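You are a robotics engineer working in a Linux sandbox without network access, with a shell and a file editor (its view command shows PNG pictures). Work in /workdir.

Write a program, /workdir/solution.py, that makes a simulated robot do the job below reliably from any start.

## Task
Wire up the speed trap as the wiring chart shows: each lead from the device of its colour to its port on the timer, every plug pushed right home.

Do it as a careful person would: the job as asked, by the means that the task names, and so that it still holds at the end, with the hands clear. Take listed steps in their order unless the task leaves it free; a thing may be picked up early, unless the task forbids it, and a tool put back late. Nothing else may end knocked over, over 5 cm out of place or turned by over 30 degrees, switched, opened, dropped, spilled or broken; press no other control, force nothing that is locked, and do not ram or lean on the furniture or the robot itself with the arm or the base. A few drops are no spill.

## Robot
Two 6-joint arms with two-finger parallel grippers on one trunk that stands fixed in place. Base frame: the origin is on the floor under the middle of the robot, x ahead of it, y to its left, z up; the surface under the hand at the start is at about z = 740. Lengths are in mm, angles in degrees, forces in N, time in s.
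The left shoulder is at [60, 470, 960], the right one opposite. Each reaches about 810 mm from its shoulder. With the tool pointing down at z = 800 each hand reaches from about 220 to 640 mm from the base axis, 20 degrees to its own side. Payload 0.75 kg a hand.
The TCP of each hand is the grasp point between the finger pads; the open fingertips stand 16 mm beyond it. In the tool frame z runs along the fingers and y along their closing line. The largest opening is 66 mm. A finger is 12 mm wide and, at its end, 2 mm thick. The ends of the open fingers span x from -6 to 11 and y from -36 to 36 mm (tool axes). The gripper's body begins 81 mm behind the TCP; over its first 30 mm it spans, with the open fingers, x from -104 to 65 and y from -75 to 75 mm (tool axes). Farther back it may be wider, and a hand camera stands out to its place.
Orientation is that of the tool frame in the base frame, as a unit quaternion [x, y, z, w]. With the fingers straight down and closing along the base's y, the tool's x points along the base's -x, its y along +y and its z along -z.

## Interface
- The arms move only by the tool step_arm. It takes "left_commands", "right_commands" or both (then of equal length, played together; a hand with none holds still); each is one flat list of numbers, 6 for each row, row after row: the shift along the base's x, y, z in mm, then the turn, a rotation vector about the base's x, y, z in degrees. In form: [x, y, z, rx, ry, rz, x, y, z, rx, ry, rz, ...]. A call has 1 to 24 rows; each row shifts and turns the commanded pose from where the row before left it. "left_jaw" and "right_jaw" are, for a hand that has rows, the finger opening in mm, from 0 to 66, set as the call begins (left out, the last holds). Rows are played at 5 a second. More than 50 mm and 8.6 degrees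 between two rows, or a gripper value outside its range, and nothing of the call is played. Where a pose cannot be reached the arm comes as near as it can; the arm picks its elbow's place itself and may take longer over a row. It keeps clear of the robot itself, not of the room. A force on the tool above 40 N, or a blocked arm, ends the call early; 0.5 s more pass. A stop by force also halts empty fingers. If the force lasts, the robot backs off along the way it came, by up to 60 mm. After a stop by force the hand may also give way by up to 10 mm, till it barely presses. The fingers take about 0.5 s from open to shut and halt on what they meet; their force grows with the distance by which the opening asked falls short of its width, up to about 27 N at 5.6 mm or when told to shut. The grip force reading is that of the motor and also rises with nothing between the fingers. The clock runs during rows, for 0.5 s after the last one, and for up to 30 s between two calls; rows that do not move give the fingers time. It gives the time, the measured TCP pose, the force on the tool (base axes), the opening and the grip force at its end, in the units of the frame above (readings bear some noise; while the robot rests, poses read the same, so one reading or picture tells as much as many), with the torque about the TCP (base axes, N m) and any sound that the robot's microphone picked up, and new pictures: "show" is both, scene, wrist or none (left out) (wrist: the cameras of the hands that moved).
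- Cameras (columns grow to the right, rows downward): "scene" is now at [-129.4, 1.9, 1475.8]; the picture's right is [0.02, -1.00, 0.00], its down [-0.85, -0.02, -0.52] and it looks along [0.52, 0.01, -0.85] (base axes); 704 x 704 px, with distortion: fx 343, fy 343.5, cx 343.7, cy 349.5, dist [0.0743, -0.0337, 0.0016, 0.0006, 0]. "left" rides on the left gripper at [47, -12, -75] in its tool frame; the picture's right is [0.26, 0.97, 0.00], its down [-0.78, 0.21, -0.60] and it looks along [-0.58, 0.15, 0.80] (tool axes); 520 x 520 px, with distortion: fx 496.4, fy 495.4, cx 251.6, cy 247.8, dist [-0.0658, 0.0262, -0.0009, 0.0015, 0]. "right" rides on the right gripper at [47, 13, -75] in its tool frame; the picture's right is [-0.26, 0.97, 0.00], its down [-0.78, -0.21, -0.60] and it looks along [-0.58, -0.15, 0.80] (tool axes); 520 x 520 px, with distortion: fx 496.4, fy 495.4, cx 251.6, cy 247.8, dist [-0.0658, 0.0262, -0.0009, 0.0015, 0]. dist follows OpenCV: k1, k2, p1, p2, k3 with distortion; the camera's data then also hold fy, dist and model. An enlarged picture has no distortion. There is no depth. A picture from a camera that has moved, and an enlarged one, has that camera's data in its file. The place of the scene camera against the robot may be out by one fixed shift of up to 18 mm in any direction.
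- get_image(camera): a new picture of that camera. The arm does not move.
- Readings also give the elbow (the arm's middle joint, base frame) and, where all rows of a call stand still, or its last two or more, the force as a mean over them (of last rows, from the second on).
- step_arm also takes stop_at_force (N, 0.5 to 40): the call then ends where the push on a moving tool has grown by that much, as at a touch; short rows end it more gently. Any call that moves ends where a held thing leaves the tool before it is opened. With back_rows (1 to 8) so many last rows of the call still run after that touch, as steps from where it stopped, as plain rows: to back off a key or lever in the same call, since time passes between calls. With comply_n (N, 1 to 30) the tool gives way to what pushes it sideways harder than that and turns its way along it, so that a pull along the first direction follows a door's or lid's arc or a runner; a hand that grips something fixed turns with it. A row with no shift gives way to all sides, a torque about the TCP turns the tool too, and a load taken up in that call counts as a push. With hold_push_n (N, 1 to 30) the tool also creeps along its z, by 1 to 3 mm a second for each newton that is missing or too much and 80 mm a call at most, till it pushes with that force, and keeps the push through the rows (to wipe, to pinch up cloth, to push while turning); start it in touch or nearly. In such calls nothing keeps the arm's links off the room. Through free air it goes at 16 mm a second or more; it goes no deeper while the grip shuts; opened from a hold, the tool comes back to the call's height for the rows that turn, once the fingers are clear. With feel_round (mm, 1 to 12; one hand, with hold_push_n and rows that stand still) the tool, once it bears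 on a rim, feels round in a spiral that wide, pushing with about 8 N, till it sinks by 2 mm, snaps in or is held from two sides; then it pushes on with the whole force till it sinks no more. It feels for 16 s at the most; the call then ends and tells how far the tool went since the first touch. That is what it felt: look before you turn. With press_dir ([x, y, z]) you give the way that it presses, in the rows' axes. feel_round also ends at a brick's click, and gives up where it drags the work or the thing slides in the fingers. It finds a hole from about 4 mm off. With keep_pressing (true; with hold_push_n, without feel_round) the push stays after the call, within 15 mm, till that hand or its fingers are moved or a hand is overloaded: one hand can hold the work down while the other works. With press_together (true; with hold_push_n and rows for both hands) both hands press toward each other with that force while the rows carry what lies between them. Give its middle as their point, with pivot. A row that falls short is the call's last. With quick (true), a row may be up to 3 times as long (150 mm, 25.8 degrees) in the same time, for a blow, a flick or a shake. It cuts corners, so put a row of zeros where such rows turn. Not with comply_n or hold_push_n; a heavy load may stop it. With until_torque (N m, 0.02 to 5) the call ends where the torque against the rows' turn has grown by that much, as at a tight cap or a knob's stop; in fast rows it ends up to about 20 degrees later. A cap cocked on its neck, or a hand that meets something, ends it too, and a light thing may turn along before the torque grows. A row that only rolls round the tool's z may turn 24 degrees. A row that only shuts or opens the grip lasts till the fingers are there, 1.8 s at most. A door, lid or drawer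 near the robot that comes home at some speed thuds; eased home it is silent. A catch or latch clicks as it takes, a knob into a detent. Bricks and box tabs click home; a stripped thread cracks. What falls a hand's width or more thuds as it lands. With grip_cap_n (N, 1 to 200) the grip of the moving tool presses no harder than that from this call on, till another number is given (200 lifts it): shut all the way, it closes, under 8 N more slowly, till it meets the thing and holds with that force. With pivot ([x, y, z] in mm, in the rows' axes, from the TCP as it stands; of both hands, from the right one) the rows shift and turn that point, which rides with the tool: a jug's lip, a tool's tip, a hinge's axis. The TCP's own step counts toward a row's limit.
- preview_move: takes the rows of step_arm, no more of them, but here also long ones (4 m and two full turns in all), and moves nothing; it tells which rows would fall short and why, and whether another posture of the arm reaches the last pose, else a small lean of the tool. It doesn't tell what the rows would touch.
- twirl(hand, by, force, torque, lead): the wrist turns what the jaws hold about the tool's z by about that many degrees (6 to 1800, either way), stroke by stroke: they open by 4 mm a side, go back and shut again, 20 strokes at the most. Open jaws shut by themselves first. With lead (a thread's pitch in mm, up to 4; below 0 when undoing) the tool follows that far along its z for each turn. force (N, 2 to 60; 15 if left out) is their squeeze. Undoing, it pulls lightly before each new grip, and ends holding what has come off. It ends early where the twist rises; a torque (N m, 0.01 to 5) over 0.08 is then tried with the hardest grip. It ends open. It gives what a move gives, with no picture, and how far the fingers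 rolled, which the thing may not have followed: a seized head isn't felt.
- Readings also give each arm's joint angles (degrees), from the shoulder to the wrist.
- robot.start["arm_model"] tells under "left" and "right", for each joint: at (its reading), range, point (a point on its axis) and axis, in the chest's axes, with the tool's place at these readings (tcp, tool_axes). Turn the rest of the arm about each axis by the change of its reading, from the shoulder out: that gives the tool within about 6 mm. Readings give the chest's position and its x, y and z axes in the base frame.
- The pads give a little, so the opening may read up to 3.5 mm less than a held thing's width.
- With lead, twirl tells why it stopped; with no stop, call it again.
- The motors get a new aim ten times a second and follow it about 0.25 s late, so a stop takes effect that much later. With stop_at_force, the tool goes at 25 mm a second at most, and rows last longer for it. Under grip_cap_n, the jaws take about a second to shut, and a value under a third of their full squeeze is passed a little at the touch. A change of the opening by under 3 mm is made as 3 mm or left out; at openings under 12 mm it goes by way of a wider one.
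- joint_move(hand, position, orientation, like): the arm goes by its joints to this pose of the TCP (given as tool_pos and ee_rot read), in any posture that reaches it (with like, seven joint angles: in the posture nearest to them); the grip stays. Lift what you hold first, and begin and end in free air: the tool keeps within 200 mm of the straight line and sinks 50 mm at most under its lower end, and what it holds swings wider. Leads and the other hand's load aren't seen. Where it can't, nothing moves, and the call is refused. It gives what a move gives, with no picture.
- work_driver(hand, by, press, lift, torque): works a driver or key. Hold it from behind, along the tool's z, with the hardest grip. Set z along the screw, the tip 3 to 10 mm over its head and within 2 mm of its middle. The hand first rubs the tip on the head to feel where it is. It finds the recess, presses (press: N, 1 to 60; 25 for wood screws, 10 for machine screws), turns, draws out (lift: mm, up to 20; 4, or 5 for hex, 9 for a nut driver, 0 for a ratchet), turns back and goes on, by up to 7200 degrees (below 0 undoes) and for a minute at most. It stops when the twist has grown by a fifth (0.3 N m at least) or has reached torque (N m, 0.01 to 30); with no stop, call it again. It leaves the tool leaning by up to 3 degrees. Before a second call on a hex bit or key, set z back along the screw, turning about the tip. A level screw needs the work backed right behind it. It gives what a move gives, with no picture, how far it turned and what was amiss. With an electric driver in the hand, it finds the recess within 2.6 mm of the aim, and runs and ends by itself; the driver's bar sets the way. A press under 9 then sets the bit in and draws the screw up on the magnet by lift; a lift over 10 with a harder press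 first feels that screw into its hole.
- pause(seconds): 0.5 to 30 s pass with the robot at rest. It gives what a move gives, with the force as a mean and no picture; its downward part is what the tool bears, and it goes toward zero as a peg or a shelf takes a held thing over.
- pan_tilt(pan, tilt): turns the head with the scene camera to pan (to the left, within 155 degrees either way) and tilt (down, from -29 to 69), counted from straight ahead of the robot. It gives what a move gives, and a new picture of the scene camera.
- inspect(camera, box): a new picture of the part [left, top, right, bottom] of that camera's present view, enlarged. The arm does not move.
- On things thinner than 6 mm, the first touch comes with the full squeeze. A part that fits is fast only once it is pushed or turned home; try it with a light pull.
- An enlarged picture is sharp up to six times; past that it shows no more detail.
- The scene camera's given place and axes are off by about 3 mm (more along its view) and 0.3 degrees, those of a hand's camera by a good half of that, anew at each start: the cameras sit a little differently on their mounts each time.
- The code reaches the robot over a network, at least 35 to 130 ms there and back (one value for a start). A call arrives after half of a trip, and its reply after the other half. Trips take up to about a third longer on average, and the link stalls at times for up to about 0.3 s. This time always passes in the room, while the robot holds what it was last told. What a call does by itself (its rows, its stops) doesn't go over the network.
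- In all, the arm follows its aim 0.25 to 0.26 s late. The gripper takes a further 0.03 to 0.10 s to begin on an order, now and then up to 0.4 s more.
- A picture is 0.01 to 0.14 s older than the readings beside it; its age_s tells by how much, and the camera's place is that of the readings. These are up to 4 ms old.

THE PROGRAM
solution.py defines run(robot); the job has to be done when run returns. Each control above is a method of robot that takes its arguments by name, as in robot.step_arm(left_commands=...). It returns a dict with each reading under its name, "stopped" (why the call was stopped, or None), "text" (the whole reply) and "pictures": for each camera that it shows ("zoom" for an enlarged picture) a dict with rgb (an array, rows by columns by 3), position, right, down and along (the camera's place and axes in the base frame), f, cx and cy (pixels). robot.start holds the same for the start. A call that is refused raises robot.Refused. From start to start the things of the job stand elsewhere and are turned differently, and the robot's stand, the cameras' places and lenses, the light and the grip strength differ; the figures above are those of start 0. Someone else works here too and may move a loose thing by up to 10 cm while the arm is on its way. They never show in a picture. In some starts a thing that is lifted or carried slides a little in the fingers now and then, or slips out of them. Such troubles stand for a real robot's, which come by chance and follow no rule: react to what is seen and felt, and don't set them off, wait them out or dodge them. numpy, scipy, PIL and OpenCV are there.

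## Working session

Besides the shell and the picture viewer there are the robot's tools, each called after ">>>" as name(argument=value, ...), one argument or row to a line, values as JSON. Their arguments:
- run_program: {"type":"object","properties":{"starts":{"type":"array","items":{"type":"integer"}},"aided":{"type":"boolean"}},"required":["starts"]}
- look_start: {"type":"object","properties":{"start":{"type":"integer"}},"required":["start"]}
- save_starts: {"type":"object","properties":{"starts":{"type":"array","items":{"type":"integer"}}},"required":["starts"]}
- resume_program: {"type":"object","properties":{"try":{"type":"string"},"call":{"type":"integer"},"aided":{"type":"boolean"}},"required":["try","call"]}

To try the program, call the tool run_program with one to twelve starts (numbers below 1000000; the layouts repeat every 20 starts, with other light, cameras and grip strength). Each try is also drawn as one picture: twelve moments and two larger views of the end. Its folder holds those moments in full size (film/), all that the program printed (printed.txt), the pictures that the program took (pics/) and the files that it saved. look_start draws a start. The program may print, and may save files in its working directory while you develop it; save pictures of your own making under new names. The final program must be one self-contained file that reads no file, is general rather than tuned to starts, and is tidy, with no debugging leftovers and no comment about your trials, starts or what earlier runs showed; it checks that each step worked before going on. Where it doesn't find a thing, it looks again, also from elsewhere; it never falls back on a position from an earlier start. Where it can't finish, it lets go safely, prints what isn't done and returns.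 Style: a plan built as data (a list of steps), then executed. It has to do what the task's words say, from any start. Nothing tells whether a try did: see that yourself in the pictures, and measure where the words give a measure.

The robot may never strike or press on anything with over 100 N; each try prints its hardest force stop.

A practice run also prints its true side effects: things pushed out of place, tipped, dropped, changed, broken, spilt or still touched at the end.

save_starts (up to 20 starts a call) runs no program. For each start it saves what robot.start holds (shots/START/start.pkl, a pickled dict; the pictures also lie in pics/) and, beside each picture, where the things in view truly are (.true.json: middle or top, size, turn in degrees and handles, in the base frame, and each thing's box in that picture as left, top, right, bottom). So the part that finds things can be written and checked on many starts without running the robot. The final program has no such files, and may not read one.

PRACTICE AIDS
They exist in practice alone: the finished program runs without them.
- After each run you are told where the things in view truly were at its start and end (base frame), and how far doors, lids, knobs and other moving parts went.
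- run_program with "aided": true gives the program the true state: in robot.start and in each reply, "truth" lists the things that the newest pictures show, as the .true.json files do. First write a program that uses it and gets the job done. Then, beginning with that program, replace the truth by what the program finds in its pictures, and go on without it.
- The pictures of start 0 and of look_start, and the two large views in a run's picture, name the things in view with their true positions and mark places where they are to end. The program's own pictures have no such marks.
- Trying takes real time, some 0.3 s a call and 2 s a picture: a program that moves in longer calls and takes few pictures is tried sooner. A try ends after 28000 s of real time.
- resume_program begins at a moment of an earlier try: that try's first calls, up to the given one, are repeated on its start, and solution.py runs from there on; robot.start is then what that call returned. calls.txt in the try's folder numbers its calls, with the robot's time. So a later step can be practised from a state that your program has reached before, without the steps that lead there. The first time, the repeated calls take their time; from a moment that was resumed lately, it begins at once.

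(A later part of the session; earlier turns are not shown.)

>>> run_program(
  starts=[0],
  aided=true,
)

```text
start 0: the program ran to its end; ended at 3 s after 5 calls; force stops 0; side effects: none; picture: runs/002_start0/film.png
truly, at the start (base frame, mm): white lead middle [321.0, 124.0, 745.0]; white plug middle [414.0, 198.0, 746.0], turned -61.0 degrees; white plug middle [436.0, 158.0, 746.0], turned -65.0 degrees; green lead middle [317.0, -17.0, 742.0]; green plug middle [439.0, -21.0, 746.0], turned -103.0 degrees; green plug middle [428.0, -66.0, 746.0], turned -103.0 degrees; yellow lead middle [302.0, 276.0, 742.0]; yellow plug middle [417.0, 313.0, 746.0], turned -83.0 degrees; yellow plug middle [423.0, 268.0, 746.0], turned -83.0 degrees; blue lead middle [301.0, -201.0, 742.0]; blue plug middle [400.0, -135.0, 746.0], turned -68.0 degrees; blue plug middle [418.0, -178.0, 746.0], turned -68.0 degrees; red lead middle [314.0, 78.0, 742.0]; red plug middle [436.0, 86.0, 746.0], turned -97.0 degrees; red plug middle [430.0, 40.0, 746.0], turned -98.0 degrees
truly, at the end (base frame, mm): white lead middle [321.0, 124.0, 745.0]; white plug middle [414.0, 198.0, 746.0], turned -61.0 degrees; white plug middle [436.0, 158.0, 746.0], turned -65.0 degrees; green lead middle [317.0, -17.0, 742.0]; green plug middle [439.0, -21.0, 746.0], turned -103.0 degrees; green plug middle [428.0, -66.0, 746.0], turned -103.0 degrees; yellow lead middle [302.0, 276.0, 742.0]; yellow plug middle [417.0, 313.0, 746.0], turned -83.0 degrees; yellow plug middle [423.0, 268.0, 746.0], turned -83.0 degrees; blue lead middle [301.0, -201.0, 742.0]; blue plug middle [400.0, -135.0, 746.0], turned -68.0 degrees; blue plug middle [418.0, -178.0, 746.0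], turned -68.0 degrees; red lead middle [314.0, 78.0, 742.0]; red plug middle [436.0, 86.0, 746.0], turned -97.0 degrees; red plug middle [430.0, 40.0, 746.0], turned -98.0 degrees
 'top_z': 746.0}, {'name': 'yellow plug', 'centre': [417.0, 313.0, 746.0], 'size': [12.0, 12.0, 52.0], 'yaw': -83.0, 'tilt': 90, 'foot_top_z': [740.0, 752.0]}, {'name': 'yellow plug', 'centre': [423.0, 268.0, 746.0], 'size': [12.0, 12.0, 52.0], 'yaw': -83.0, 'tilt': 90, 'foot_top_z': [740.0, 752.0]}, {'name': 'blue lead', 'centre': [301.0, -201.0, 742.0], 'corners': [[220.0, -216.0, 742.0], [228.0, -244.0, 742.0], [398.0, -186.0, 746.0], [380.0, -143.0, 746.0]], 'top_z': 746.0}, {'name': 'blue plug', 'centre': [400.0, -135.0, 746.0], 'size': [18.0, 12.0, 47.0], 'yaw': -68.0, 'tilt': 90, 'foot_top_z': [740.0, 752.0]}, {'name': 'blue plug', 'centre': [418.0, -178.0, 746.0], 'size': [18.0, 12.0, 47.0], 'yaw': -68.0, 'tilt': 90, 'foot_top_z': [740.0, 752.0]}, {'name': 'red lead', 'centre': [314.0, 78.0, 742.0], 'corners': [[235.0, 66.0, 742.0], [406.0, 43.0, 746.0], [412.0, 89.0, 746.0], [236.0, 103.0, 742.0]], 'top_z': 746.0}, {'name': 'red plug', 'centre': [436.0, 86.0, 746.0], 'size': [12.0, 12.0, 52.0], 'yaw': -97.0, 'tilt': 90, 'foot_top_z': [740.0, 752.0]}, {'name': 'red plug', 'centre': [430.0, 40.0, 746.0], 'size': [12.0, 12.0, 52.0], 'yaw': -98.0, 'tilt': 90, 'foot_top_z': [740.0, 752.0]}]}
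6.08 times; it has an f, cx and cy of its own 2.8950579166412354
{'position': array([-129.4,    1.9, 1475.8]), 'right': array([ 0.0245, -0.9997,  0.    ]), 'down': array([-0.8531, -0.0209, -0.5214]), 'along': array([ 0.5212,  0.0128, -0.8533]), 'f': 2086.6, 'cx': 864.9, 'cy': 839.5, 'age_s': 0.035, 'rgb': (704, 704, 3)}
6.03 times; it has an f, cx and cy of its own 3.7675423622131348
{'position': array([-129.4,    1.9, 1475.8]), 'right': array([ 0.0245, -0.9997,  0.    ]), 'down': array([-0.8531, -0.0209, -0.5214]), 'along': array([ 0.5212,  0.0128, -0.8533]), 'f': 2068.9, 'cx': 413.1, 'cy': 835.8, 'age_s': 0.022, 'rgb': (704, 704, 3)}
6.07 times; it has an f, cx and cy of its own 4.680891990661621
{'position': array([-129.4,    1.9, 1475.8]), 'right': array([ 0.0245, -0.9997,  0.    ]), 'down': array([-0.8531, -0.0209, -0.5214]), 'along': array([ 0.5212,  0.0128, -0.8533]), 'f': 2083.6, 'cx': -37.7, 'cy': 838.8, 'age_s': 0.038, 'rgb': (704, 704, 3)}
2.64 times; it has an f, cx and cy of its own 5.550745487213135
{'position': array([-129.4,    1.9, 1475.8]), 'right': array([ 0.0245, -0.9997,  0.    ]), 'down': array([-0.8531, -0.0209, -0.5214]), 'along': array([ 0.5212,  0.0128, -0.8533]), 'f': 904.3, 'cx': 374.5, 'cy': 645.2, 'age_s': 0.035, 'rgb': (704, 704, 3)}
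```

```bash
cd /workdir; ls -R runs/002_start0 | head -50; head -c 2500 runs/002_start0/printed.txt; cat runs/002_start0/calls.txt
```

```text
runs/002_start0:
calls.txt
film
film.png
pics
printed.txt
solution.py

runs/002_start0/film:
00_0s.png
01_0s.png
02_0s.png
03_2s.png
04_2s.png
05_2s.png
06_2s.png
07_2s.png
08_2s.png
09_3s.png
10_3s.png
11_3s.png

runs/002_start0/pics:
000_left.json
000_left.png
000_right.json
000_right.png
000_scene.json
000_scene.png
001_scene.json
001_scene.png
002_zoom.json
002_zoom.png
003_zoom.json
003_zoom.png
004_zoom.json
004_zoom.png
005_zoom.json
005_zoom.png
/workdir/runs/002_start0 3.13.15 (main, Aug  5 2026, 12:25:43) [GCC 15.3.0] 2
t: 2.0
left_tool_pos: [295.9, 385.8, 1087.5]
left_ee_rot: [0.001, 1.0, 0.002, -0.005]
left_ft_force: [3.1, -1.0, 1.4]
left_mean force: [2.51, -0.92, 1.02]
left_torque: [-0.01, -0.13, 0.0]
left_gripper_width: 65.9
left_grip_force: 0.1
left_joint angles: [19.6, -19.9, 0.0, 105.2, 0.1, 95.4, 19.4]
left_elbow: [15.9, 485.1, 1262.1]
right_tool_pos: [287.9, -332.9, 1074.8]
right_ee_rot: [-0.001, 1.0, -0.002, -0.004]
right_ft_force: [3.1, 1.4, 0.8]
right_mean force: [2.43, 1.04, 0.92]
right_torque: [0.03, -0.13, 0.0]
right_gripper_width: 65.9
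right_grip_force: 0.0
right_joint angles: [31.0, -17.2, 0.0, 105.3, 0.1, 92.6, 30.9]
right_elbow: [33.1, -486.1, 1264.0]
left joints allow a turn about the tool's z of: [190.0, -150.0]
right joints allow a turn about the tool's z of: [140.0, -200.0]
chest position: [0.0, -0.1, 960.0]
chest axes: [[1.0, 0.0, 0.0], [0.0, 1.0, 0.0], [0.0, 0.0, 1.0]]
head pan, tilt: [1.4, 58.6] 1.8482017517089844
{'stopped': None, 't': 2.0, 'left_tool_pos': [295.9, 385.8, 1087.5], 'left_ee_rot': [0.001, 1.0, 0.002, -0.005], 'left_ft_force': [3.1, -1.0, 1.4], 'left_mean force': [2.51, -0.92, 1.02], 'left_torque': [-0.01, -0.13, 0.0], 'left_gripper_width': 65.9, 'left_grip_force': 0.1, 'left_joint angles': [19.6, -19.9, 0.0, 105.2, 0.1, 95.4, 19.4], 'left_elbow': [15.9, 485.1, 1262.1], 'right_tool_pos': [287.9, -332.9, 1074.8], 'right_ee_rot': [-0.001, 1.0, -0.002, -0.004], 'right_ft_force': [3.1, 1.4, 0.8], 'right_mean force': [2.43, 1.04, 0.92], 'right_torque': [0.03, -0.13, 0.0], 'right_gripper_width': 65.9, 'right_grip_force': 0.0, 'right_joint angles': [31.0, -17.2, 0.0, 105.3, 0.1, 92.6, 30.9], 'right_elbow': [33.1, -486.1, 1264.0], "left joints allow a turn about the tool's z of": [190.0, -150.0], "right joints allow a turn about the tool's z of": [140.0, -200.0], 'chest position': [0.0, -0.1, 960.0], 'chest axes': [[1.0, 0.0, 0.0], [0.0, 1.0, 0.0], [0.0, 0.0, 1.0]], 'head pan, tilt': [1.4, 58.6], 'truth': [{'name': 'white lead', 'centre': [321.0, 124.0, 745.0], 'corners': [[246.0, 99.0, 746.0], [263.0, 69.0, 747.0], [416.0, 149.0, 746.0], [395.0, 188.0, 746.0]], 'top_z': 747.0}, {'name': 'white plug', 'centre': [414.0, 198.0, 746.0], 'size': [12.0, 12.0, 48.0], 'yaw': -61.0, 'tilt': 90, 'foot_top_z': [740.0, 752.0]}, {'name': 'white plug', 'centre': [436.0, 158.0, 746.0], 'size': [12.0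, 12.0, 48.0], 'yaw': -65.0, 'tilt': 90, 'foot_top_z': [740.0, 752.0]}, {'name'1 2.0 s step_arm
2 2.1 s inspect
3 2.3 s inspect
4 2.4 s inspect
5 2.5 s inspect
```

```bash
cd /workdir; cat > tmp/cat.py <<'E'
import sys,cv2,numpy as np
out=sys.argv[1]; ncol=int(sys.argv[2]); sc=float(sys.argv[3])
ims=[]
for f in sys.argv[4:]:
    im=cv2.imread(f)
    if sc!=1: im=cv2.resize(im,None,fx=sc,fy=sc,interpolation=cv2.INTER_AREA if sc<1 else cv2.INTER_CUBIC)
    cv2.putText(im,f.split('/')[-1][:-4],(4,14),0,0.5,(255,0,255),1)
    ims.append(im)
h=max(i.shape[0] for i in ims); w=max(i.shape[1] for i in ims)
ims=[cv2.copyMakeBorder(i,0,h-i.shape[0],0,w-i.shape[1],0) for i in ims]
while len(ims)%ncol: ims.append(np.zeros_like(ims[0]))
cv2.imwrite(out,np.vstack([np.hstack(ims[i:i+ncol]) for i in range(0,len(ims),ncol)]))
E
python3 tmp/cat.py tmp/a.png 2 1 runs/002_start0/pics/00[2345]_zoom.png
```

```text
(no output)
```

View /workdir/tmp/a.png

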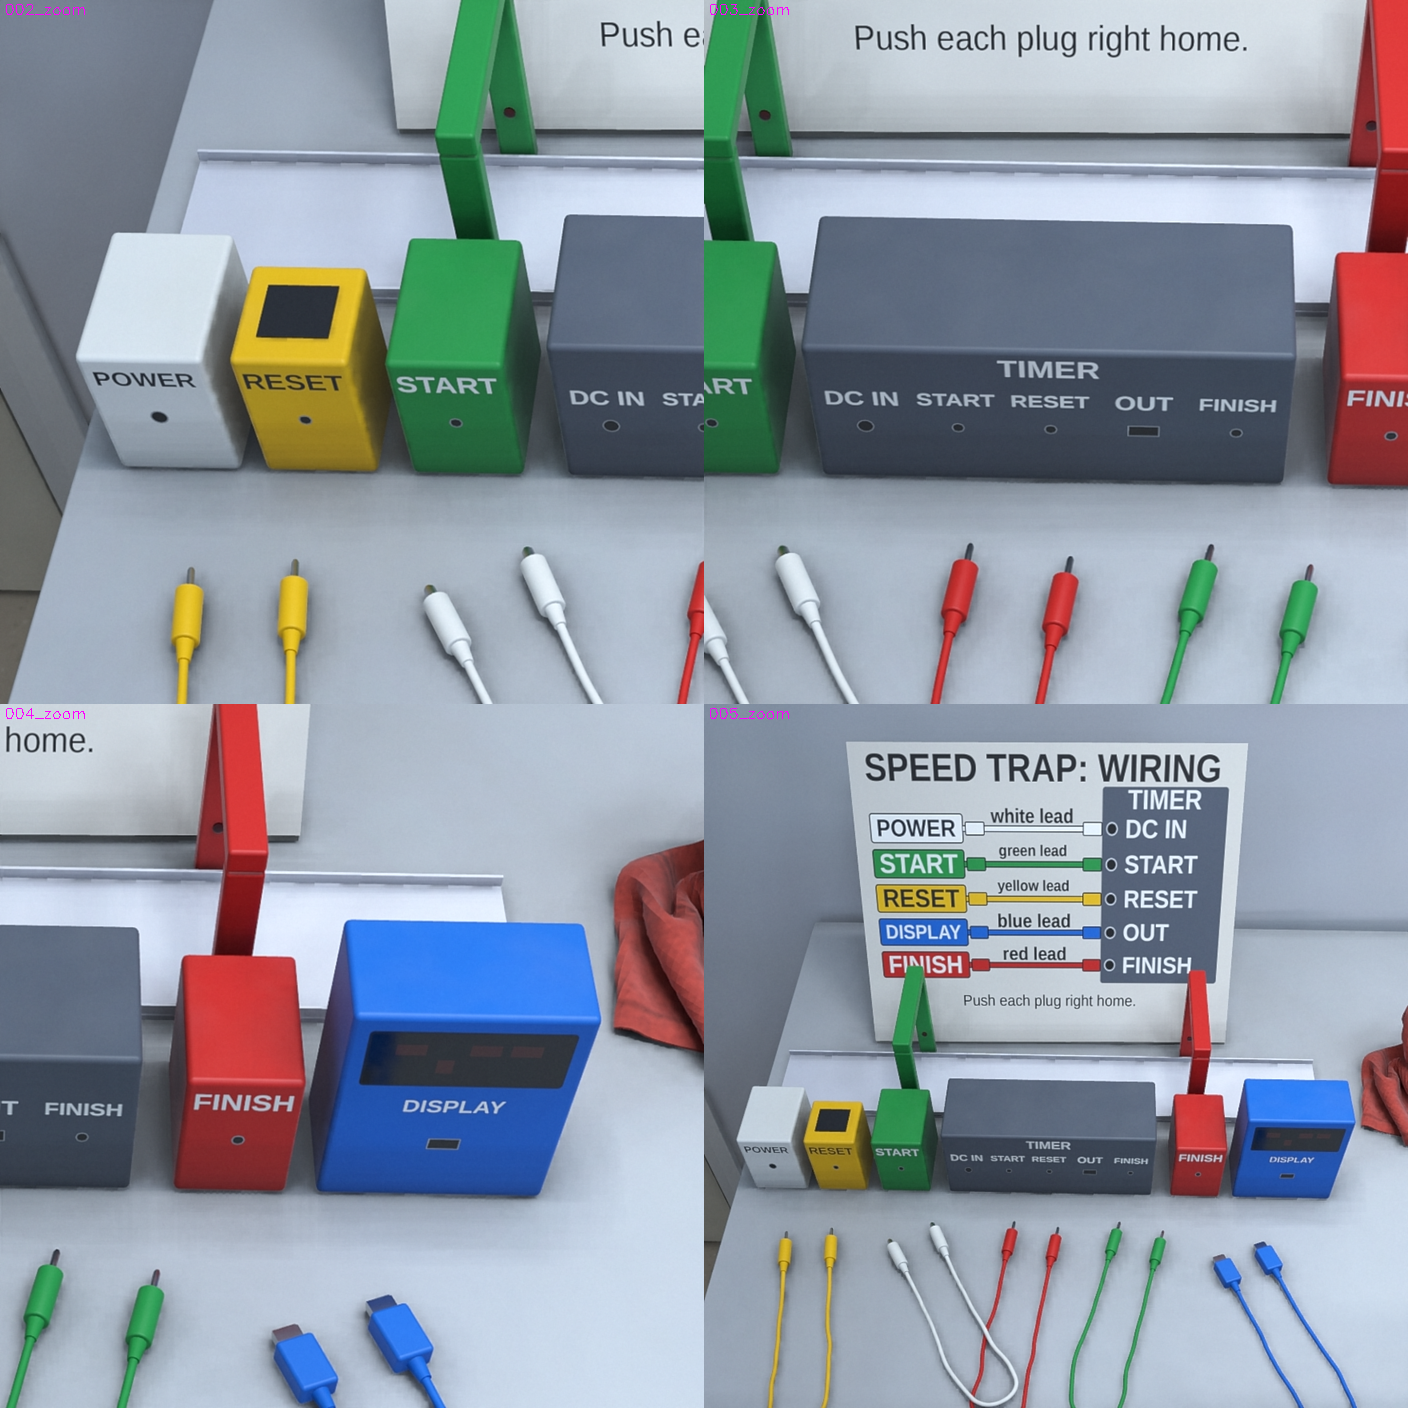

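```bash
cd /workdir; cat > tmp/g.py <<'E'
import json,numpy as np
def cam(f):
    j=json.load(open(f)); return j
def ray(j,u,v):
    d=np.array(j['along'])+(u-j['cx'])/j['f']*np.array(j['right'])+(v-j['cy'])/j['f']*np.array(j['down']); return np.array(j['position']),d
def onz(j,u,v,z):
    o,d=ray(j,u,v); return o+d*(z-o[2])/d[2]
def onx(j,u,v,x):
    o,d=ray(j,u,v); return o+d*(x-o[0])/d[0]
np.set_printoptions(precision=1,suppress=True)
a=cam('runs/002_start0/pics/002_zoom.json');b=cam('runs/002_start0/pics/003_zoom.json');c=cam('runs/002_start0/pics/004_zoom.json')
print('yellow tip, body front, body back, relief',[onz(a,u,v,746) for u,v in[(191,568),(190,588),(186,640),(185,660)]],'true centre 417,313')
print('green tip', [onz(b,u-704,v,746) for u,v in[(1310,565),(1306,585),(1294,635),(1290,655)]],'true centre 428,-66')
for n,j,pts in [('power',a,[(116,467),(243,469)]),('reset',a,[(255,470),(380,472)]),('start',a,[(412,472),(528,474)]),('timer',b,[(825-704,476),(1283-704,483)]),('fin',c,[(175,1190-704),(290,1192-704)]),('disp',c,[(316,1192-704),(540,1197-704)])]:
    print(n,[onz(j,u,v,740) for u,v in pts])
X=onz(b,350,479,740)[0];print(X)
for n,j,pts in [('power',a,[(159,417),(78,360),(213,362)]),('reset',a,[(306,420),(231,364),(360,366)]),('start',a,[(456,423),(386,365),(513,367)]),('timer',b,[(866-704,426),(958-704,427),(1051-704,429),(1143-704,431),(1236-704,433),(803-704,347),(1296-704,354)]),('fin',c,[(237,1140-704),(186,1083-704),(305,1085-704)]),('disp',c,[(443,1144-704),(353,1015-704),(601,1020-704)])]:
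    print(n,[onx(j,u,v,X) for u,v in pts])
print('gate',onx(a,456,150,X+75),onx(a,456,150,X+65))
E
python3 tmp/g.py
```

```text
yellow tip, body front, body back, relief [array([450.7, 316.3, 746. ]), array([439.4, 314.6, 746. ]), array([410.9, 310.8, 746. ]), array([400.1, 309.1, 746. ])] true centre 417,313
green tip [array([461. , -70.3, 746. ]), array([449.6, -68.2, 746. ]), array([421.7, -62.3, 746. ]), array([410.7, -60.4, 746. ])] true centre 428,-66
power [array([514. , 365.2, 740. ]), array([514.2, 306.1, 740. ])]
reset [array([513.7, 300.4, 740. ]), array([513.9, 242.3, 740. ])]
start [array([514.3, 227.5, 740. ]), array([514.4, 173.7, 740. ])]
timer [array([513.3, 153.9, 740. ]), array([514.2, -59.5, 740. ])]
fin [array([513.2, -80.5, 740. ]), array([ 513.3, -133.5,  740. ])]
disp [array([ 513.6, -145.5,  740. ]), array([ 513.1, -248.5,  740. ])]
514.0586116481529
power [array([514.1, 335.3, 774.1]), array([514.1, 360.5, 809.2]), array([514.1, 301.4, 809.5])]
reset [array([514.1, 269. , 773.9]), array([514.1, 293.8, 808.4]), array([514.1, 237.4, 808.6])]
start [array([514.1, 201.4, 773.7]), array([514.1, 225.9, 809.5]), array([514.1, 170.5, 809.7])]
timer [array([514.1, 131.4, 773.5]), array([514.1,  89.6, 774. ]), array([514.1,  47.6, 773.8]), array([514.1,   6. , 773.6]), array([514.1, -36. , 773.4]), array([514.1, 153.6, 822.4]), array([514.1, -59.4, 823.5])]
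fin [array([ 514.1, -105.4,  773.4]), array([514.1, -79.4, 808.7]), array([ 514.1, -130.9,  808.8])]
disp [array([ 514.1, -197.5,  773.3]), array([ 514.1, -145. ,  850.3]), array([ 514.1, -247.9,  849.9])]
gate [589.1 195.9 862.9] [579.1 193.2 871.4]
```

```bash
cd /workdir; mkdir -p dev; cat > dev/base.py <<'E'
import numpy as np, cv2, math
from scipy.spatial.transform import Rotation as Rot
np.set_printoptions(precision=2,suppress=True,linewidth=200)
def rv(v): return Rot.from_rotvec(np.radians(v)).as_matrix()
def vr(R): return np.degrees(Rot.from_matrix(R).as_rotvec())
R0=np.diag([-1.,1,-1])
def toolR(yaw=0,tilt=0,roll=0): return rv([0,0,yaw])@rv([roll,0,0])@rv([0,-tilt,0])@R0
class Cam:
    def __init__(s,p):
        s.rgb=p.get('rgb'); s.o=np.array(p['position'],float)
        R=np.array([p['right'],p['down'],p['along']],float).T
        u,_,vt=np.linalg.svd(R); s.R=u@vt
        s.K=np.array([[p['f'],0,p['cx']],[0,p.get('fy',p['f']),p['cy']],[0,0,1.]])
        s.D=np.array(p.get('dist',[0]*5),float)
    def proj(s,P):
        Q=(np.asarray(P,float).reshape(-1,3)-s.o)@s.R
        x,y=Q[:,0]/Q[:,2],Q[:,1]/Q[:,2]; k1,k2,p1,p2,k3=s.D; r=x*x+y*y; g=1+r*(k1+r*(k2+r*k3))
        xd=x*g+2*p1*x*y+p2*(r+2*x*x); yd=y*g+p1*(r+2*y*y)+2*p2*x*y
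        return np.stack([xd*s.K[0,0]+s.K[0,2],yd*s.K[1,1]+s.K[1,2]],-1).reshape(np.shape(P)[:-1]+(2,))
    def ray(s,uv):
        n=cv2.undistortPoints(np.asarray(uv,float).reshape(-1,1,2),s.K,s.D).reshape(-1,2)
        d=np.c_[n,np.ones(len(n))]@s.R.T
        return d.reshape(np.shape(uv)[:-1]+(3,))
    def onplane(s,uv,p,n):
        d=s.ray(uv); n=np.asarray(n,float)
        return s.o+d*(((np.asarray(p)-s.o)@n)/(d@n))[...,None]
def load(f):
    import json
    j=json.load(open(f+'.json')); j['rgb']=cv2.imread(f+'.png')[...,::-1].copy(); return Cam(j)
class Arm:
    def __init__(s,robot,side):
        s.robot,s.side=robot,side; s.take(robot.start); s.cp,s.cR=s.p.copy(),s.R.copy()
    def take(s,r):
        s.r=r; s.p=np.array(r[s.side+'_tool_pos']); s.R=Rot.from_quat(r[s.side+'_ee_rot']).as_matrix(); s.F=np.array(r[s.side+'_ft_force']); s.w=r[s.side+'_gripper_width']
    def rows(s,p,R,step=40,turn=7,n=None):
        d=np.asarray(p,float)-s.cp; w=vr(R@s.cR.T)
        n=n or max(1,math.ceil(np.linalg.norm(d)/step),math.ceil(np.linalg.norm(w)/turn))
        s.cp,s.cR=np.array(p,float),R
        return [float(x) for x in np.r_[d,w]/n]*n
    def go(s,p,R=None,step=40,turn=7,n=None,wait=1,jaw=None,**kw):
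        rows=s.rows(p,s.cR if R is None else R,step,turn,n)+[0.]*6*wait
        if jaw is not None: kw[s.side+'_jaw']=jaw
        r=s.robot.step_arm(**{s.side+'_commands':rows},**kw); s.take(r); return r
    def say(s,tag=''):
        print(tag,'t',s.r['t'],'cmd',s.cp,'err',s.p-s.cp,'rot',vr(s.R@s.cR.T),'F',s.F,'w',s.w,'g',s.r[s.side+'_grip_force'],s.r['stopped'] or '',s.r.get('sound',''))
def zoom(robot,cam,P,half):
    u,v=cam.proj(np.array(P,float))
    return robot.inspect(camera='scene',box=[int(u-half),int(v-half),int(u+half),int(v+half)])
E
cat > solution.py <<'E'
import sys; sys.path.insert(0,'/workdir/dev')
from base import *
import json
def run(robot):
    L,Rr=Arm(robot,'left'),Arm(robot,'right')
    a=L.rows([260,480,1050],toolR(0,15),n=10); b=Rr.rows([260,-440,1050],toolR(0,15),n=10)
    r=robot.step_arm(left_commands=a+[0]*6,right_commands=b+[0]*6,show='scene')
    cam=Cam(r['pictures']['scene'])
    json.dump(r.get('truth'),open('truth.json','w'))
    zoom(robot,cam,[440,60,740],150)
    for y in (290,50,-190): zoom(robot,cam,[510,y,770],62)
E
```

```text
(no output)
```

>>> run_program(
  starts=[0,1,2,3,4,5,6,7,8,9],
  aided=true,
)

```text
start 0: the program ran to its end; ended at 4 s after 5 calls; force stops 0; side effects: none; picture: runs/003_start0/film.png
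truly, at the start (base frame, mm): white lead middle [321.0, 124.0, 745.0]; white plug middle [414.0, 198.0, 746.0], turned -61.0 degrees; white plug middle [436.0, 158.0, 746.0], turned -65.0 degrees; green lead middle [317.0, -17.0, 742.0]; green plug middle [439.0, -21.0, 746.0], turned -103.0 degrees; green plug middle [428.0, -66.0, 746.0], turned -103.0 degrees; yellow lead middle [302.0, 276.0, 742.0]; yellow plug middle [417.0, 313.0, 746.0], turned -83.0 degrees; yellow plug middle [423.0, 268.0, 746.0], turned -83.0 degrees; blue lead middle [301.0, -201.0, 742.0]; blue plug middle [400.0, -135.0, 746.0], turned -68.0 degrees; blue plug middle [418.0, -178.0, 746.0], turned -68.0 degrees; red lead middle [314.0, 78.0, 742.0]; red plug middle [436.0, 86.0, 746.0], turned -97.0 degrees; red plug middle [430.0, 40.0, 746.0], turned -98.0 degrees
truly, at the end (base frame, mm): white lead middle [321.0, 124.0, 745.0]; white plug middle [414.0, 198.0, 746.0], turned -61.0 degrees; white plug middle [436.0, 158.0, 746.0], turned -65.0 degrees; green lead middle [317.0, -17.0, 742.0]; green plug middle [439.0, -21.0, 746.0], turned -103.0 degrees; green plug middle [428.0, -66.0, 746.0], turned -103.0 degrees; yellow lead middle [302.0, 276.0, 742.0]; yellow plug middle [417.0, 313.0, 746.0], turned -83.0 degrees; yellow plug middle [423.0, 268.0, 746.0], turned -83.0 degrees; blue lead middle [301.0, -201.0, 742.0]; blue plug middle [400.0, -135.0, 746.0], turned -68.0 degrees; blue plug middle [418.0, -178.0, 746.0], turned -68.0 degrees; red lead middle [314.0, 78.0, 742.0]; red plug middle [436.0, 86.0, 746.0], turned -97.0 degrees; red plug middle [430.0, 40.0, 746.0], turned -98.0 degrees

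start 1: the program ran to its end; ended at 3 s after 5 calls; force stops 0; side effects: none; picture: runs/003_start1/film.png
truly, at the start (base frame, mm): white lead middle [344.0, 193.0, 742.0]; white plug middle [460.0, 217.0, 746.0], turned -90.0 degrees; white plug middle [461.0, 171.0, 746.0], turned -90.0 degrees; green lead middle [318.0, -48.0, 743.0]; green plug middle [431.0, 4.0, 746.0], turned -73.0 degrees; green plug middle [432.0, -36.0, 746.0], turned -73.0 degrees; yellow lead middle [354.0, 260.0, 742.0]; yellow plug middle [466.0, 308.0, 746.0], turned -78.0 degrees; yellow plug middle [475.0, 263.0, 746.0], turned -78.0 degrees; blue lead middle [377.0, -97.0, 744.0]; blue plug middle [494.0, -87.0, 746.0], turned -94.0 degrees; blue plug middle [492.0, -132.0, 746.0], turned -98.0 degrees; red lead middle [361.0, 82.0, 742.0]; red plug middle [483.0, 89.0, 746.0], turned -98.0 degrees; red plug middle [476.0, 43.0, 746.0], turned -98.0 degrees
truly, at the end (base frame, mm): white lead middle [344.0, 193.0, 742.0]; white plug middle [460.0, 217.0, 746.0], turned -90.0 degrees; white plug middle [461.0, 171.0, 746.0], turned -90.0 degrees; green lead middle [318.0, -48.0, 743.0]; green plug middle [431.0, 4.0, 746.0], turned -73.0 degrees; green plug middle [432.0, -36.0, 746.0], turned -73.0 degrees; yellow lead middle [354.0, 260.0, 742.0]; yellow plug middle [466.0, 308.0, 746.0], turned -78.0 degrees; yellow plug middle [475.0, 263.0, 746.0], turned -78.0 degrees; blue lead middle [377.0, -97.0, 744.0]; blue plug middle [494.0, -87.0, 746.0], turned -94.0 degrees; blue plug middle [492.0, -132.0, 746.0], turned -98.0 degrees; red lead middle [361.0, 82.0, 742.0]; red plug middle [483.0, 89.0, 746.0], turned -98.0 degrees; red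 plug middle [476.0, 43.0, 746.0], turned -98.0 degrees

start 2: the program ran to its end; ended at 3 s after 5 calls; force stops 0; side effects: none; picture: runs/003_start2/film.png
truly, at the start (base frame, mm): white lead middle [284.0, 173.0, 742.0]; white plug middle [397.0, 210.0, 746.0], turned -83.0 degrees; white plug middle [403.0, 164.0, 746.0], turned -83.0 degrees; green lead middle [270.0, -46.0, 742.0]; green plug middle [391.0, -37.0, 746.0], turned -97.0 degrees; green plug middle [386.0, -83.0, 746.0], turned -97.0 degrees; yellow lead middle [290.0, 260.0, 742.0]; yellow plug middle [406.0, 294.0, 746.0], turned -85.0 degrees; yellow plug middle [410.0, 248.0, 746.0], turned -85.0 degrees; blue lead middle [324.0, -196.0, 742.0]; blue plug middle [432.0, -146.0, 746.0], turned -76.0 degrees; blue plug middle [443.0, -191.0, 746.0], turned -76.0 degrees; red lead middle [314.0, 89.0, 742.0]; red plug middle [435.0, 95.0, 746.0], turned -98.0 degrees; red plug middle [429.0, 49.0, 746.0], turned -98.0 degrees
truly, at the end (base frame, mm): white lead middle [284.0, 173.0, 742.0]; white plug middle [397.0, 210.0, 746.0], turned -83.0 degrees; white plug middle [403.0, 164.0, 746.0], turned -83.0 degrees; green lead middle [270.0, -46.0, 742.0]; green plug middle [391.0, -37.0, 746.0], turned -97.0 degrees; green plug middle [386.0, -83.0, 746.0], turned -97.0 degrees; yellow lead middle [290.0, 260.0, 742.0]; yellow plug middle [406.0, 294.0, 746.0], turned -85.0 degrees; yellow plug middle [410.0, 248.0, 746.0], turned -85.0 degrees; blue lead middle [324.0, -196.0, 742.0]; blue plug middle [432.0, -146.0, 746.0], turned -76.0 degrees; blue plug middle [443.0, -191.0, 746.0], turned -76.0 degrees; red lead middle [314.0, 89.0, 742.0];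 red plug middle [435.0, 95.0, 746.0], turned -98.0 degrees; red plug middle [429.0, 49.0, 746.0], turned -98.0 degrees

start 3: the program ran to its end; ended at 3 s after 5 calls; force stops 0; side effects: none; picture: runs/003_start3/film.png
truly, at the start (base frame, mm): white lead middle [289.0, 142.0, 742.0]; white plug middle [386.0, 212.0, 746.0], turned -66.0 degrees; white plug middle [405.0, 170.0, 746.0], turned -66.0 degrees; green lead middle [310.0, -79.0, 743.0]; green plug middle [418.0, -18.0, 746.0], turned -73.0 degrees; green plug middle [427.0, -63.0, 746.0], turned -73.0 degrees; yellow lead middle [334.0, 261.0, 742.0]; yellow plug middle [453.0, 286.0, 746.0], turned -89.0 degrees; yellow plug middle [454.0, 240.0, 746.0], turned -89.0 degrees; blue lead middle [344.0, -137.0, 743.0]; blue plug middle [466.0, -124.0, 746.0], turned -90.0 degrees; blue plug middle [456.0, -168.0, 746.0], turned -94.0 degrees; red lead middle [291.0, 46.0, 742.0]; red plug middle [407.0, 80.0, 746.0], turned -84.0 degrees; red plug middle [412.0, 34.0, 746.0], turned -84.0 degrees
truly, at the end (base frame, mm): white lead middle [289.0, 142.0, 742.0]; white plug middle [386.0, 212.0, 746.0], turned -66.0 degrees; white plug middle [405.0, 170.0, 746.0], turned -66.0 degrees; green lead middle [310.0, -79.0, 743.0]; green plug middle [418.0, -18.0, 746.0], turned -73.0 degrees; green plug middle [427.0, -63.0, 746.0], turned -73.0 degrees; yellow lead middle [334.0, 261.0, 742.0]; yellow plug middle [453.0, 286.0, 746.0], turned -89.0 degrees; yellow plug middle [454.0, 240.0, 746.0], turned -89.0 degrees; blue lead middle [344.0, -137.0, 743.0]; blue plug middle [466.0, -124.0, 746.0], turned -90.0 degrees; blue plug middle [456.0, -168.0, 746.0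], turned -94.0 degrees; red lead middle [291.0, 46.0, 742.0]; red plug middle [407.0, 80.0, 746.0], turned -84.0 degrees; red plug middle [412.0, 34.0, 746.0], turned -84.0 degrees

start 4: the program ran to its end; ended at 3 s after 5 calls; force stops 0; side effects: none; picture: runs/003_start4/film.png
truly, at the start (base frame, mm): white lead middle [302.0, 183.0, 742.0]; white plug middle [412.0, 235.0, 746.0], turned -74.0 degrees; white plug middle [418.0, 188.0, 746.0], turned -77.0 degrees; green lead middle [291.0, 46.0, 742.0]; green plug middle [413.0, 49.0, 746.0], turned -100.0 degrees; green plug middle [405.0, 3.0, 746.0], turned -100.0 degrees; yellow lead middle [326.0, 399.0, 742.0]; yellow plug middle [445.0, 374.0, 746.0], turned -113.0 degrees; yellow plug middle [427.0, 331.0, 746.0], turned -113.0 degrees; blue lead middle [294.0, -86.0, 742.0]; blue plug middle [412.0, -66.0, 746.0], turned -92.0 degrees; blue plug middle [410.0, -112.0, 746.0], turned -92.0 degrees; red lead middle [276.0, 76.0, 746.0]; red plug middle [383.0, 127.0, 746.0], turned 119.0 degrees; red plug middle [392.0, 77.0, 746.0], turned 87.0 degrees
truly, at the end (base frame, mm): white lead middle [302.0, 183.0, 742.0]; white plug middle [412.0, 235.0, 746.0], turned -74.0 degrees; white plug middle [418.0, 188.0, 746.0], turned -77.0 degrees; green lead middle [291.0, 46.0, 742.0]; green plug middle [413.0, 49.0, 746.0], turned -100.0 degrees; green plug middle [405.0, 3.0, 746.0], turned -100.0 degrees; yellow lead middle [326.0, 399.0, 742.0]; yellow plug middle [445.0, 374.0, 746.0], turned -113.0 degrees; yellow plug middle [427.0, 331.0, 746.0], turned -113.0 degrees; blue lead middle [294.0, -86.0, 742.0]; blue plug middle [412.0, -66.0, 746.0],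 turned -92.0 degrees; blue plug middle [410.0, -112.0, 746.0], turned -92.0 degrees; red lead middle [276.0, 76.0, 746.0]; red plug middle [383.0, 127.0, 746.0], turned 119.0 degrees; red plug middle [392.0, 77.0, 746.0], turned 87.0 degrees

start 5: the program ran to its end; ended at 3 s after 5 calls; force stops 0; side effects: none; picture: runs/003_start5/film.png
truly, at the start (base frame, mm): white lead middle [296.0, 209.0, 742.0]; white plug middle [415.0, 196.0, 746.0], turned -107.0 degrees; white plug middle [401.0, 152.0, 746.0], turned -107.0 degrees; green lead middle [325.0, -1.0, 742.0]; green plug middle [446.0, -2.0, 746.0], turned -101.0 degrees; green plug middle [437.0, -47.0, 746.0], turned -101.0 degrees; yellow lead middle [345.0, 367.0, 742.0]; yellow plug middle [458.0, 323.0, 746.0], turned -123.0 degrees; yellow plug middle [433.0, 284.0, 746.0], turned -123.0 degrees; blue lead middle [333.0, -218.0, 742.0]; blue plug middle [423.0, -141.0, 746.0], turned -61.0 degrees; blue plug middle [446.0, -181.0, 746.0], turned -61.0 degrees; red lead middle [328.0, 108.0, 742.0]; red plug middle [448.0, 87.0, 746.0], turned -111.0 degrees; red plug middle [432.0, 44.0, 746.0], turned -111.0 degrees
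truly, at the end (base frame, mm): white lead middle [296.0, 209.0, 742.0]; white plug middle [415.0, 196.0, 746.0], turned -107.0 degrees; white plug middle [401.0, 152.0, 746.0], turned -107.0 degrees; green lead middle [325.0, -1.0, 742.0]; green plug middle [446.0, -2.0, 746.0], turned -101.0 degrees; green plug middle [437.0, -47.0, 746.0], turned -101.0 degrees; yellow lead middle [345.0, 367.0, 742.0]; yellow plug middle [458.0, 323.0, 746.0], turned -123.0 degrees; yellow plug middle [433.0, 284.0, 746.0], turned -123.0 degrees; blue lead middle [333.0, -218.0, 742.0]; blue plug middle [423.0, -141.0, 746.0], turned -61.0 degrees; blue plug middle [446.0, -181.0, 746.0], turned -61.0 degrees; red lead middle [328.0, 108.0, 742.0]; red plug middle [448.0, 87.0, 746.0], turned -111.0 degrees; red plug middle [432.0, 44.0, 746.0], turned -111.0 degrees

start 6: the program ran to its end; ended at 3 s after 5 calls; force stops 0; side effects: none; picture: runs/003_start6/film.png
truly, at the start (base frame, mm): white lead middle [294.0, 199.0, 742.0]; white plug middle [412.0, 210.0, 746.0], turned -96.0 degrees; white plug middle [407.0, 164.0, 746.0], turned -96.0 degrees; green lead middle [309.0, -23.0, 742.0]; green plug middle [429.0, -36.0, 746.0], turned -107.0 degrees; green plug middle [416.0, -80.0, 746.0], turned -107.0 degrees; yellow lead middle [326.0, 318.0, 742.0]; yellow plug middle [447.0, 331.0, 746.0], turned -95.0 degrees; yellow plug middle [443.0, 285.0, 746.0], turned -95.0 degrees; blue lead middle [328.0, -194.0, 742.0]; blue plug middle [440.0, -154.0, 746.0], turned -82.0 degrees; blue plug middle [447.0, -199.0, 746.0], turned -82.0 degrees; red lead middle [312.0, 85.0, 742.0]; red plug middle [432.0, 68.0, 746.0], turned -109.0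 degrees; red plug middle [417.0, 24.0, 746.0], turned -109.0 degrees
truly, at the end (base frame, mm): white lead middle [294.0, 199.0, 742.0]; white plug middle [412.0, 210.0, 746.0], turned -96.0 degrees; white plug middle [407.0, 164.0, 746.0], turned -96.0 degrees; green lead middle [309.0, -23.0, 742.0]; green plug middle [429.0, -36.0, 746.0], turned -107.0 degrees; green plug middle [416.0, -80.0, 746.0], turned -107.0 degrees; yellow lead middle [326.0, 318.0, 742.0]; yellow plug middle [447.0, 331.0, 746.0], turned -95.0 degrees; yellow plug middle [443.0, 285.0, 746.0], turned -95.0 degrees; blue lead middle [328.0, -194.0, 742.0]; blue plug middle [440.0, -154.0, 746.0], turned -82.0 degrees; blue plug middle [447.0, -199.0, 746.0], turned -82.0 degrees; red lead middle [312.0, 85.0, 742.0]; red plug middle [432.0, 68.0, 746.0], turned -109.0 degrees; red plug middle [417.0, 24.0, 746.0], turned -109.0 degrees

start 7: the program ran to its end; ended at 3 s after 5 calls; force stops 0; side effects: none; picture: runs/003_start7/film.png
truly, at the start (base frame, mm): white lead middle [354.0, 121.0, 743.0]; white plug middle [439.0, 204.0, 746.0], turned -57.0 degrees; white plug middle [464.0, 167.0, 746.0], turned -56.0 degrees; green lead middle [277.0, -19.0, 742.0]; green plug middle [396.0, -44.0, 746.0], turned -113.0 degrees; green plug middle [377.0, -87.0, 746.0], turned -113.0 degrees; yellow lead middle [325.0, 272.0, 742.0]; yellow plug middle [423.0, 344.0, 746.0], turned -65.0 degrees; yellow plug middle [443.0, 302.0, 746.0], turned -65.0 degrees; blue lead middle [281.0, -181.0, 742.0]; blue plug middle [392.0, -138.0, 746.0], turned -79.0 degrees; blue plug middle [400.0, -183.0, 746.0], turned -79.0 degrees; red lead middle [347.0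, 58.0, 745.0]; red plug middle [458.0, 103.0, 746.0], turned 114.0 degrees; red plug middle [461.0, 60.0, 746.0], turned 87.0 degrees
truly, at the end (base frame, mm): white lead middle [354.0, 121.0, 743.0]; white plug middle [439.0, 204.0, 746.0], turned -57.0 degrees; white plug middle [464.0, 167.0, 746.0], turned -56.0 degrees; green lead middle [277.0, -19.0, 742.0]; green plug middle [396.0, -44.0, 746.0], turned -113.0 degrees; green plug middle [377.0, -87.0, 746.0], turned -113.0 degrees; yellow lead middle [325.0, 272.0, 742.0]; yellow plug middle [423.0, 344.0, 746.0], turned -65.0 degrees; yellow plug middle [443.0, 302.0, 746.0], turned -65.0 degrees; blue lead middle [281.0, -181.0, 742.0]; blue plug middle [392.0, -138.0, 746.0], turned -79.0 degrees; blue plug middle [400.0, -183.0, 746.0], turned -79.0 degrees; red lead middle [347.0, 58.0, 745.0]; red plug middle [458.0, 103.0, 746.0], turned 114.0 degrees; red plug middle [461.0, 60.0, 746.0], turned 87.0 degrees

start 8: the program ran to its end; ended at 3 s after 5 calls; force stops 0; side effects: none; picture: runs/003_start8/film.png
truly, at the start (base frame, mm): white lead middle [271.0, 156.0, 743.0]; white plug middle [387.0, 194.0, 746.0], turned -83.0 degrees; white plug middle [386.0, 151.0, 747.0], turned -75.0 degrees; green lead middle [271.0, -80.0, 742.0]; green plug middle [374.0, -14.0, 746.0], turned -68.0 degrees; green plug middle [391.0, -57.0, 746.0], turned -68.0 degrees; yellow lead middle [306.0, 285.0, 742.0]; yellow plug middle [426.0, 302.0, 746.0], turned -93.0 degrees; yellow plug middle [424.0, 256.0, 746.0], turned -93.0 degrees; blue lead middle [322.0, -222.0, 742.0]; blue plug middle [412.0, -144.0, 746.0], turned -60.0 degrees; blue plug middle [435.0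, -184.0, 746.0], turned -60.0 degrees; red lead middle [337.0, 116.0, 743.0]; red plug middle [458.0, 97.0, 746.0], turned -109.0 degrees; red plug middle [442.0, 56.0, 746.0], turned -109.0 degrees
truly, at the end (base frame, mm): white lead middle [271.0, 156.0, 743.0]; white plug middle [387.0, 194.0, 746.0], turned -83.0 degrees; white plug middle [386.0, 151.0, 747.0], turned -75.0 degrees; green lead middle [271.0, -80.0, 742.0]; green plug middle [374.0, -14.0, 746.0], turned -68.0 degrees; green plug middle [391.0, -57.0, 746.0], turned -68.0 degrees; yellow lead middle [306.0, 285.0, 742.0]; yellow plug middle [426.0, 302.0, 746.0], turned -93.0 degrees; yellow plug middle [424.0, 256.0, 746.0], turned -93.0 degrees; blue lead middle [322.0, -222.0, 742.0]; blue plug middle [412.0, -144.0, 746.0], turned -60.0 degrees; blue plug middle [435.0, -184.0, 746.0], turned -60.0 degrees; red lead middle [337.0, 116.0, 743.0]; red plug middle [458.0, 97.0, 746.0], turned -109.0 degrees; red plug middle [442.0, 56.0, 746.0], turned -109.0 degrees

start 9: the program ran to its end; ended at 3 s after 5 calls; force stops 0; side effects: none; picture: runs/003_start9/film.png
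truly, at the start (base frame, mm): white lead middle [281.0, 215.0, 742.0]; white plug middle [394.0, 256.0, 746.0], turned -82.0 degrees; white plug middle [400.0, 210.0, 746.0], turned -82.0 degrees; green lead middle [272.0, -10.0, 742.0]; green plug middle [387.0, 30.0, 746.0], turned -82.0 degrees; green plug middle [393.0, -15.0, 746.0], turned -82.0 degrees; yellow lead middle [299.0, 331.0, 742.0]; yellow plug middle [420.0, 337.0, 746.0], turned -98.0 degrees; yellow plug middle [413.0, 292.0, 746.0], turned -98.0 degrees; blue lead middle [287.0, -150.0, 742.0]; blue plug middle [402.0, -119.0, 746.0], turned -86.0 degrees; blue plug middle [405.0, -165.0, 746.0], turned -86.0 degrees; red lead middle [334.0, 111.0, 742.0]; red plug middle [452.0, 140.0, 746.0], turned -87.0 degrees; red plug middle [455.0, 94.0, 746.0], turned -87.0 degrees
truly, at the end (base frame, mm): white lead middle [281.0, 215.0, 742.0]; white plug middle [394.0, 256.0, 746.0], turned -82.0 degrees; white plug middle [400.0, 210.0, 746.0], turned -82.0 degrees; green lead middle [272.0, -10.0, 742.0]; green plug middle [387.0, 30.0, 746.0], turned -82.0 degrees; green plug middle [393.0, -15.0, 746.0], turned -82.0 degrees; yellow lead middle [299.0, 331.0, 742.0]; yellow plug middle [420.0, 337.0, 746.0], turned -98.0 degrees; yellow plug middle [413.0, 292.0, 746.0], turned -98.0 degrees; blue lead middle [287.0, -150.0, 742.0]; blue plug middle [402.0, -119.0, 746.0], turned -86.0 degrees; blue plug middle [405.0, -165.0, 746.0], turned -86.0 degrees; red lead middle [334.0, 111.0, 742.0]; red plug middle [452.0, 140.0, 746.0], turned -87.0 degrees; red plug middle [455.0, 94.0, 746.0], turned -87.0 degrees
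```

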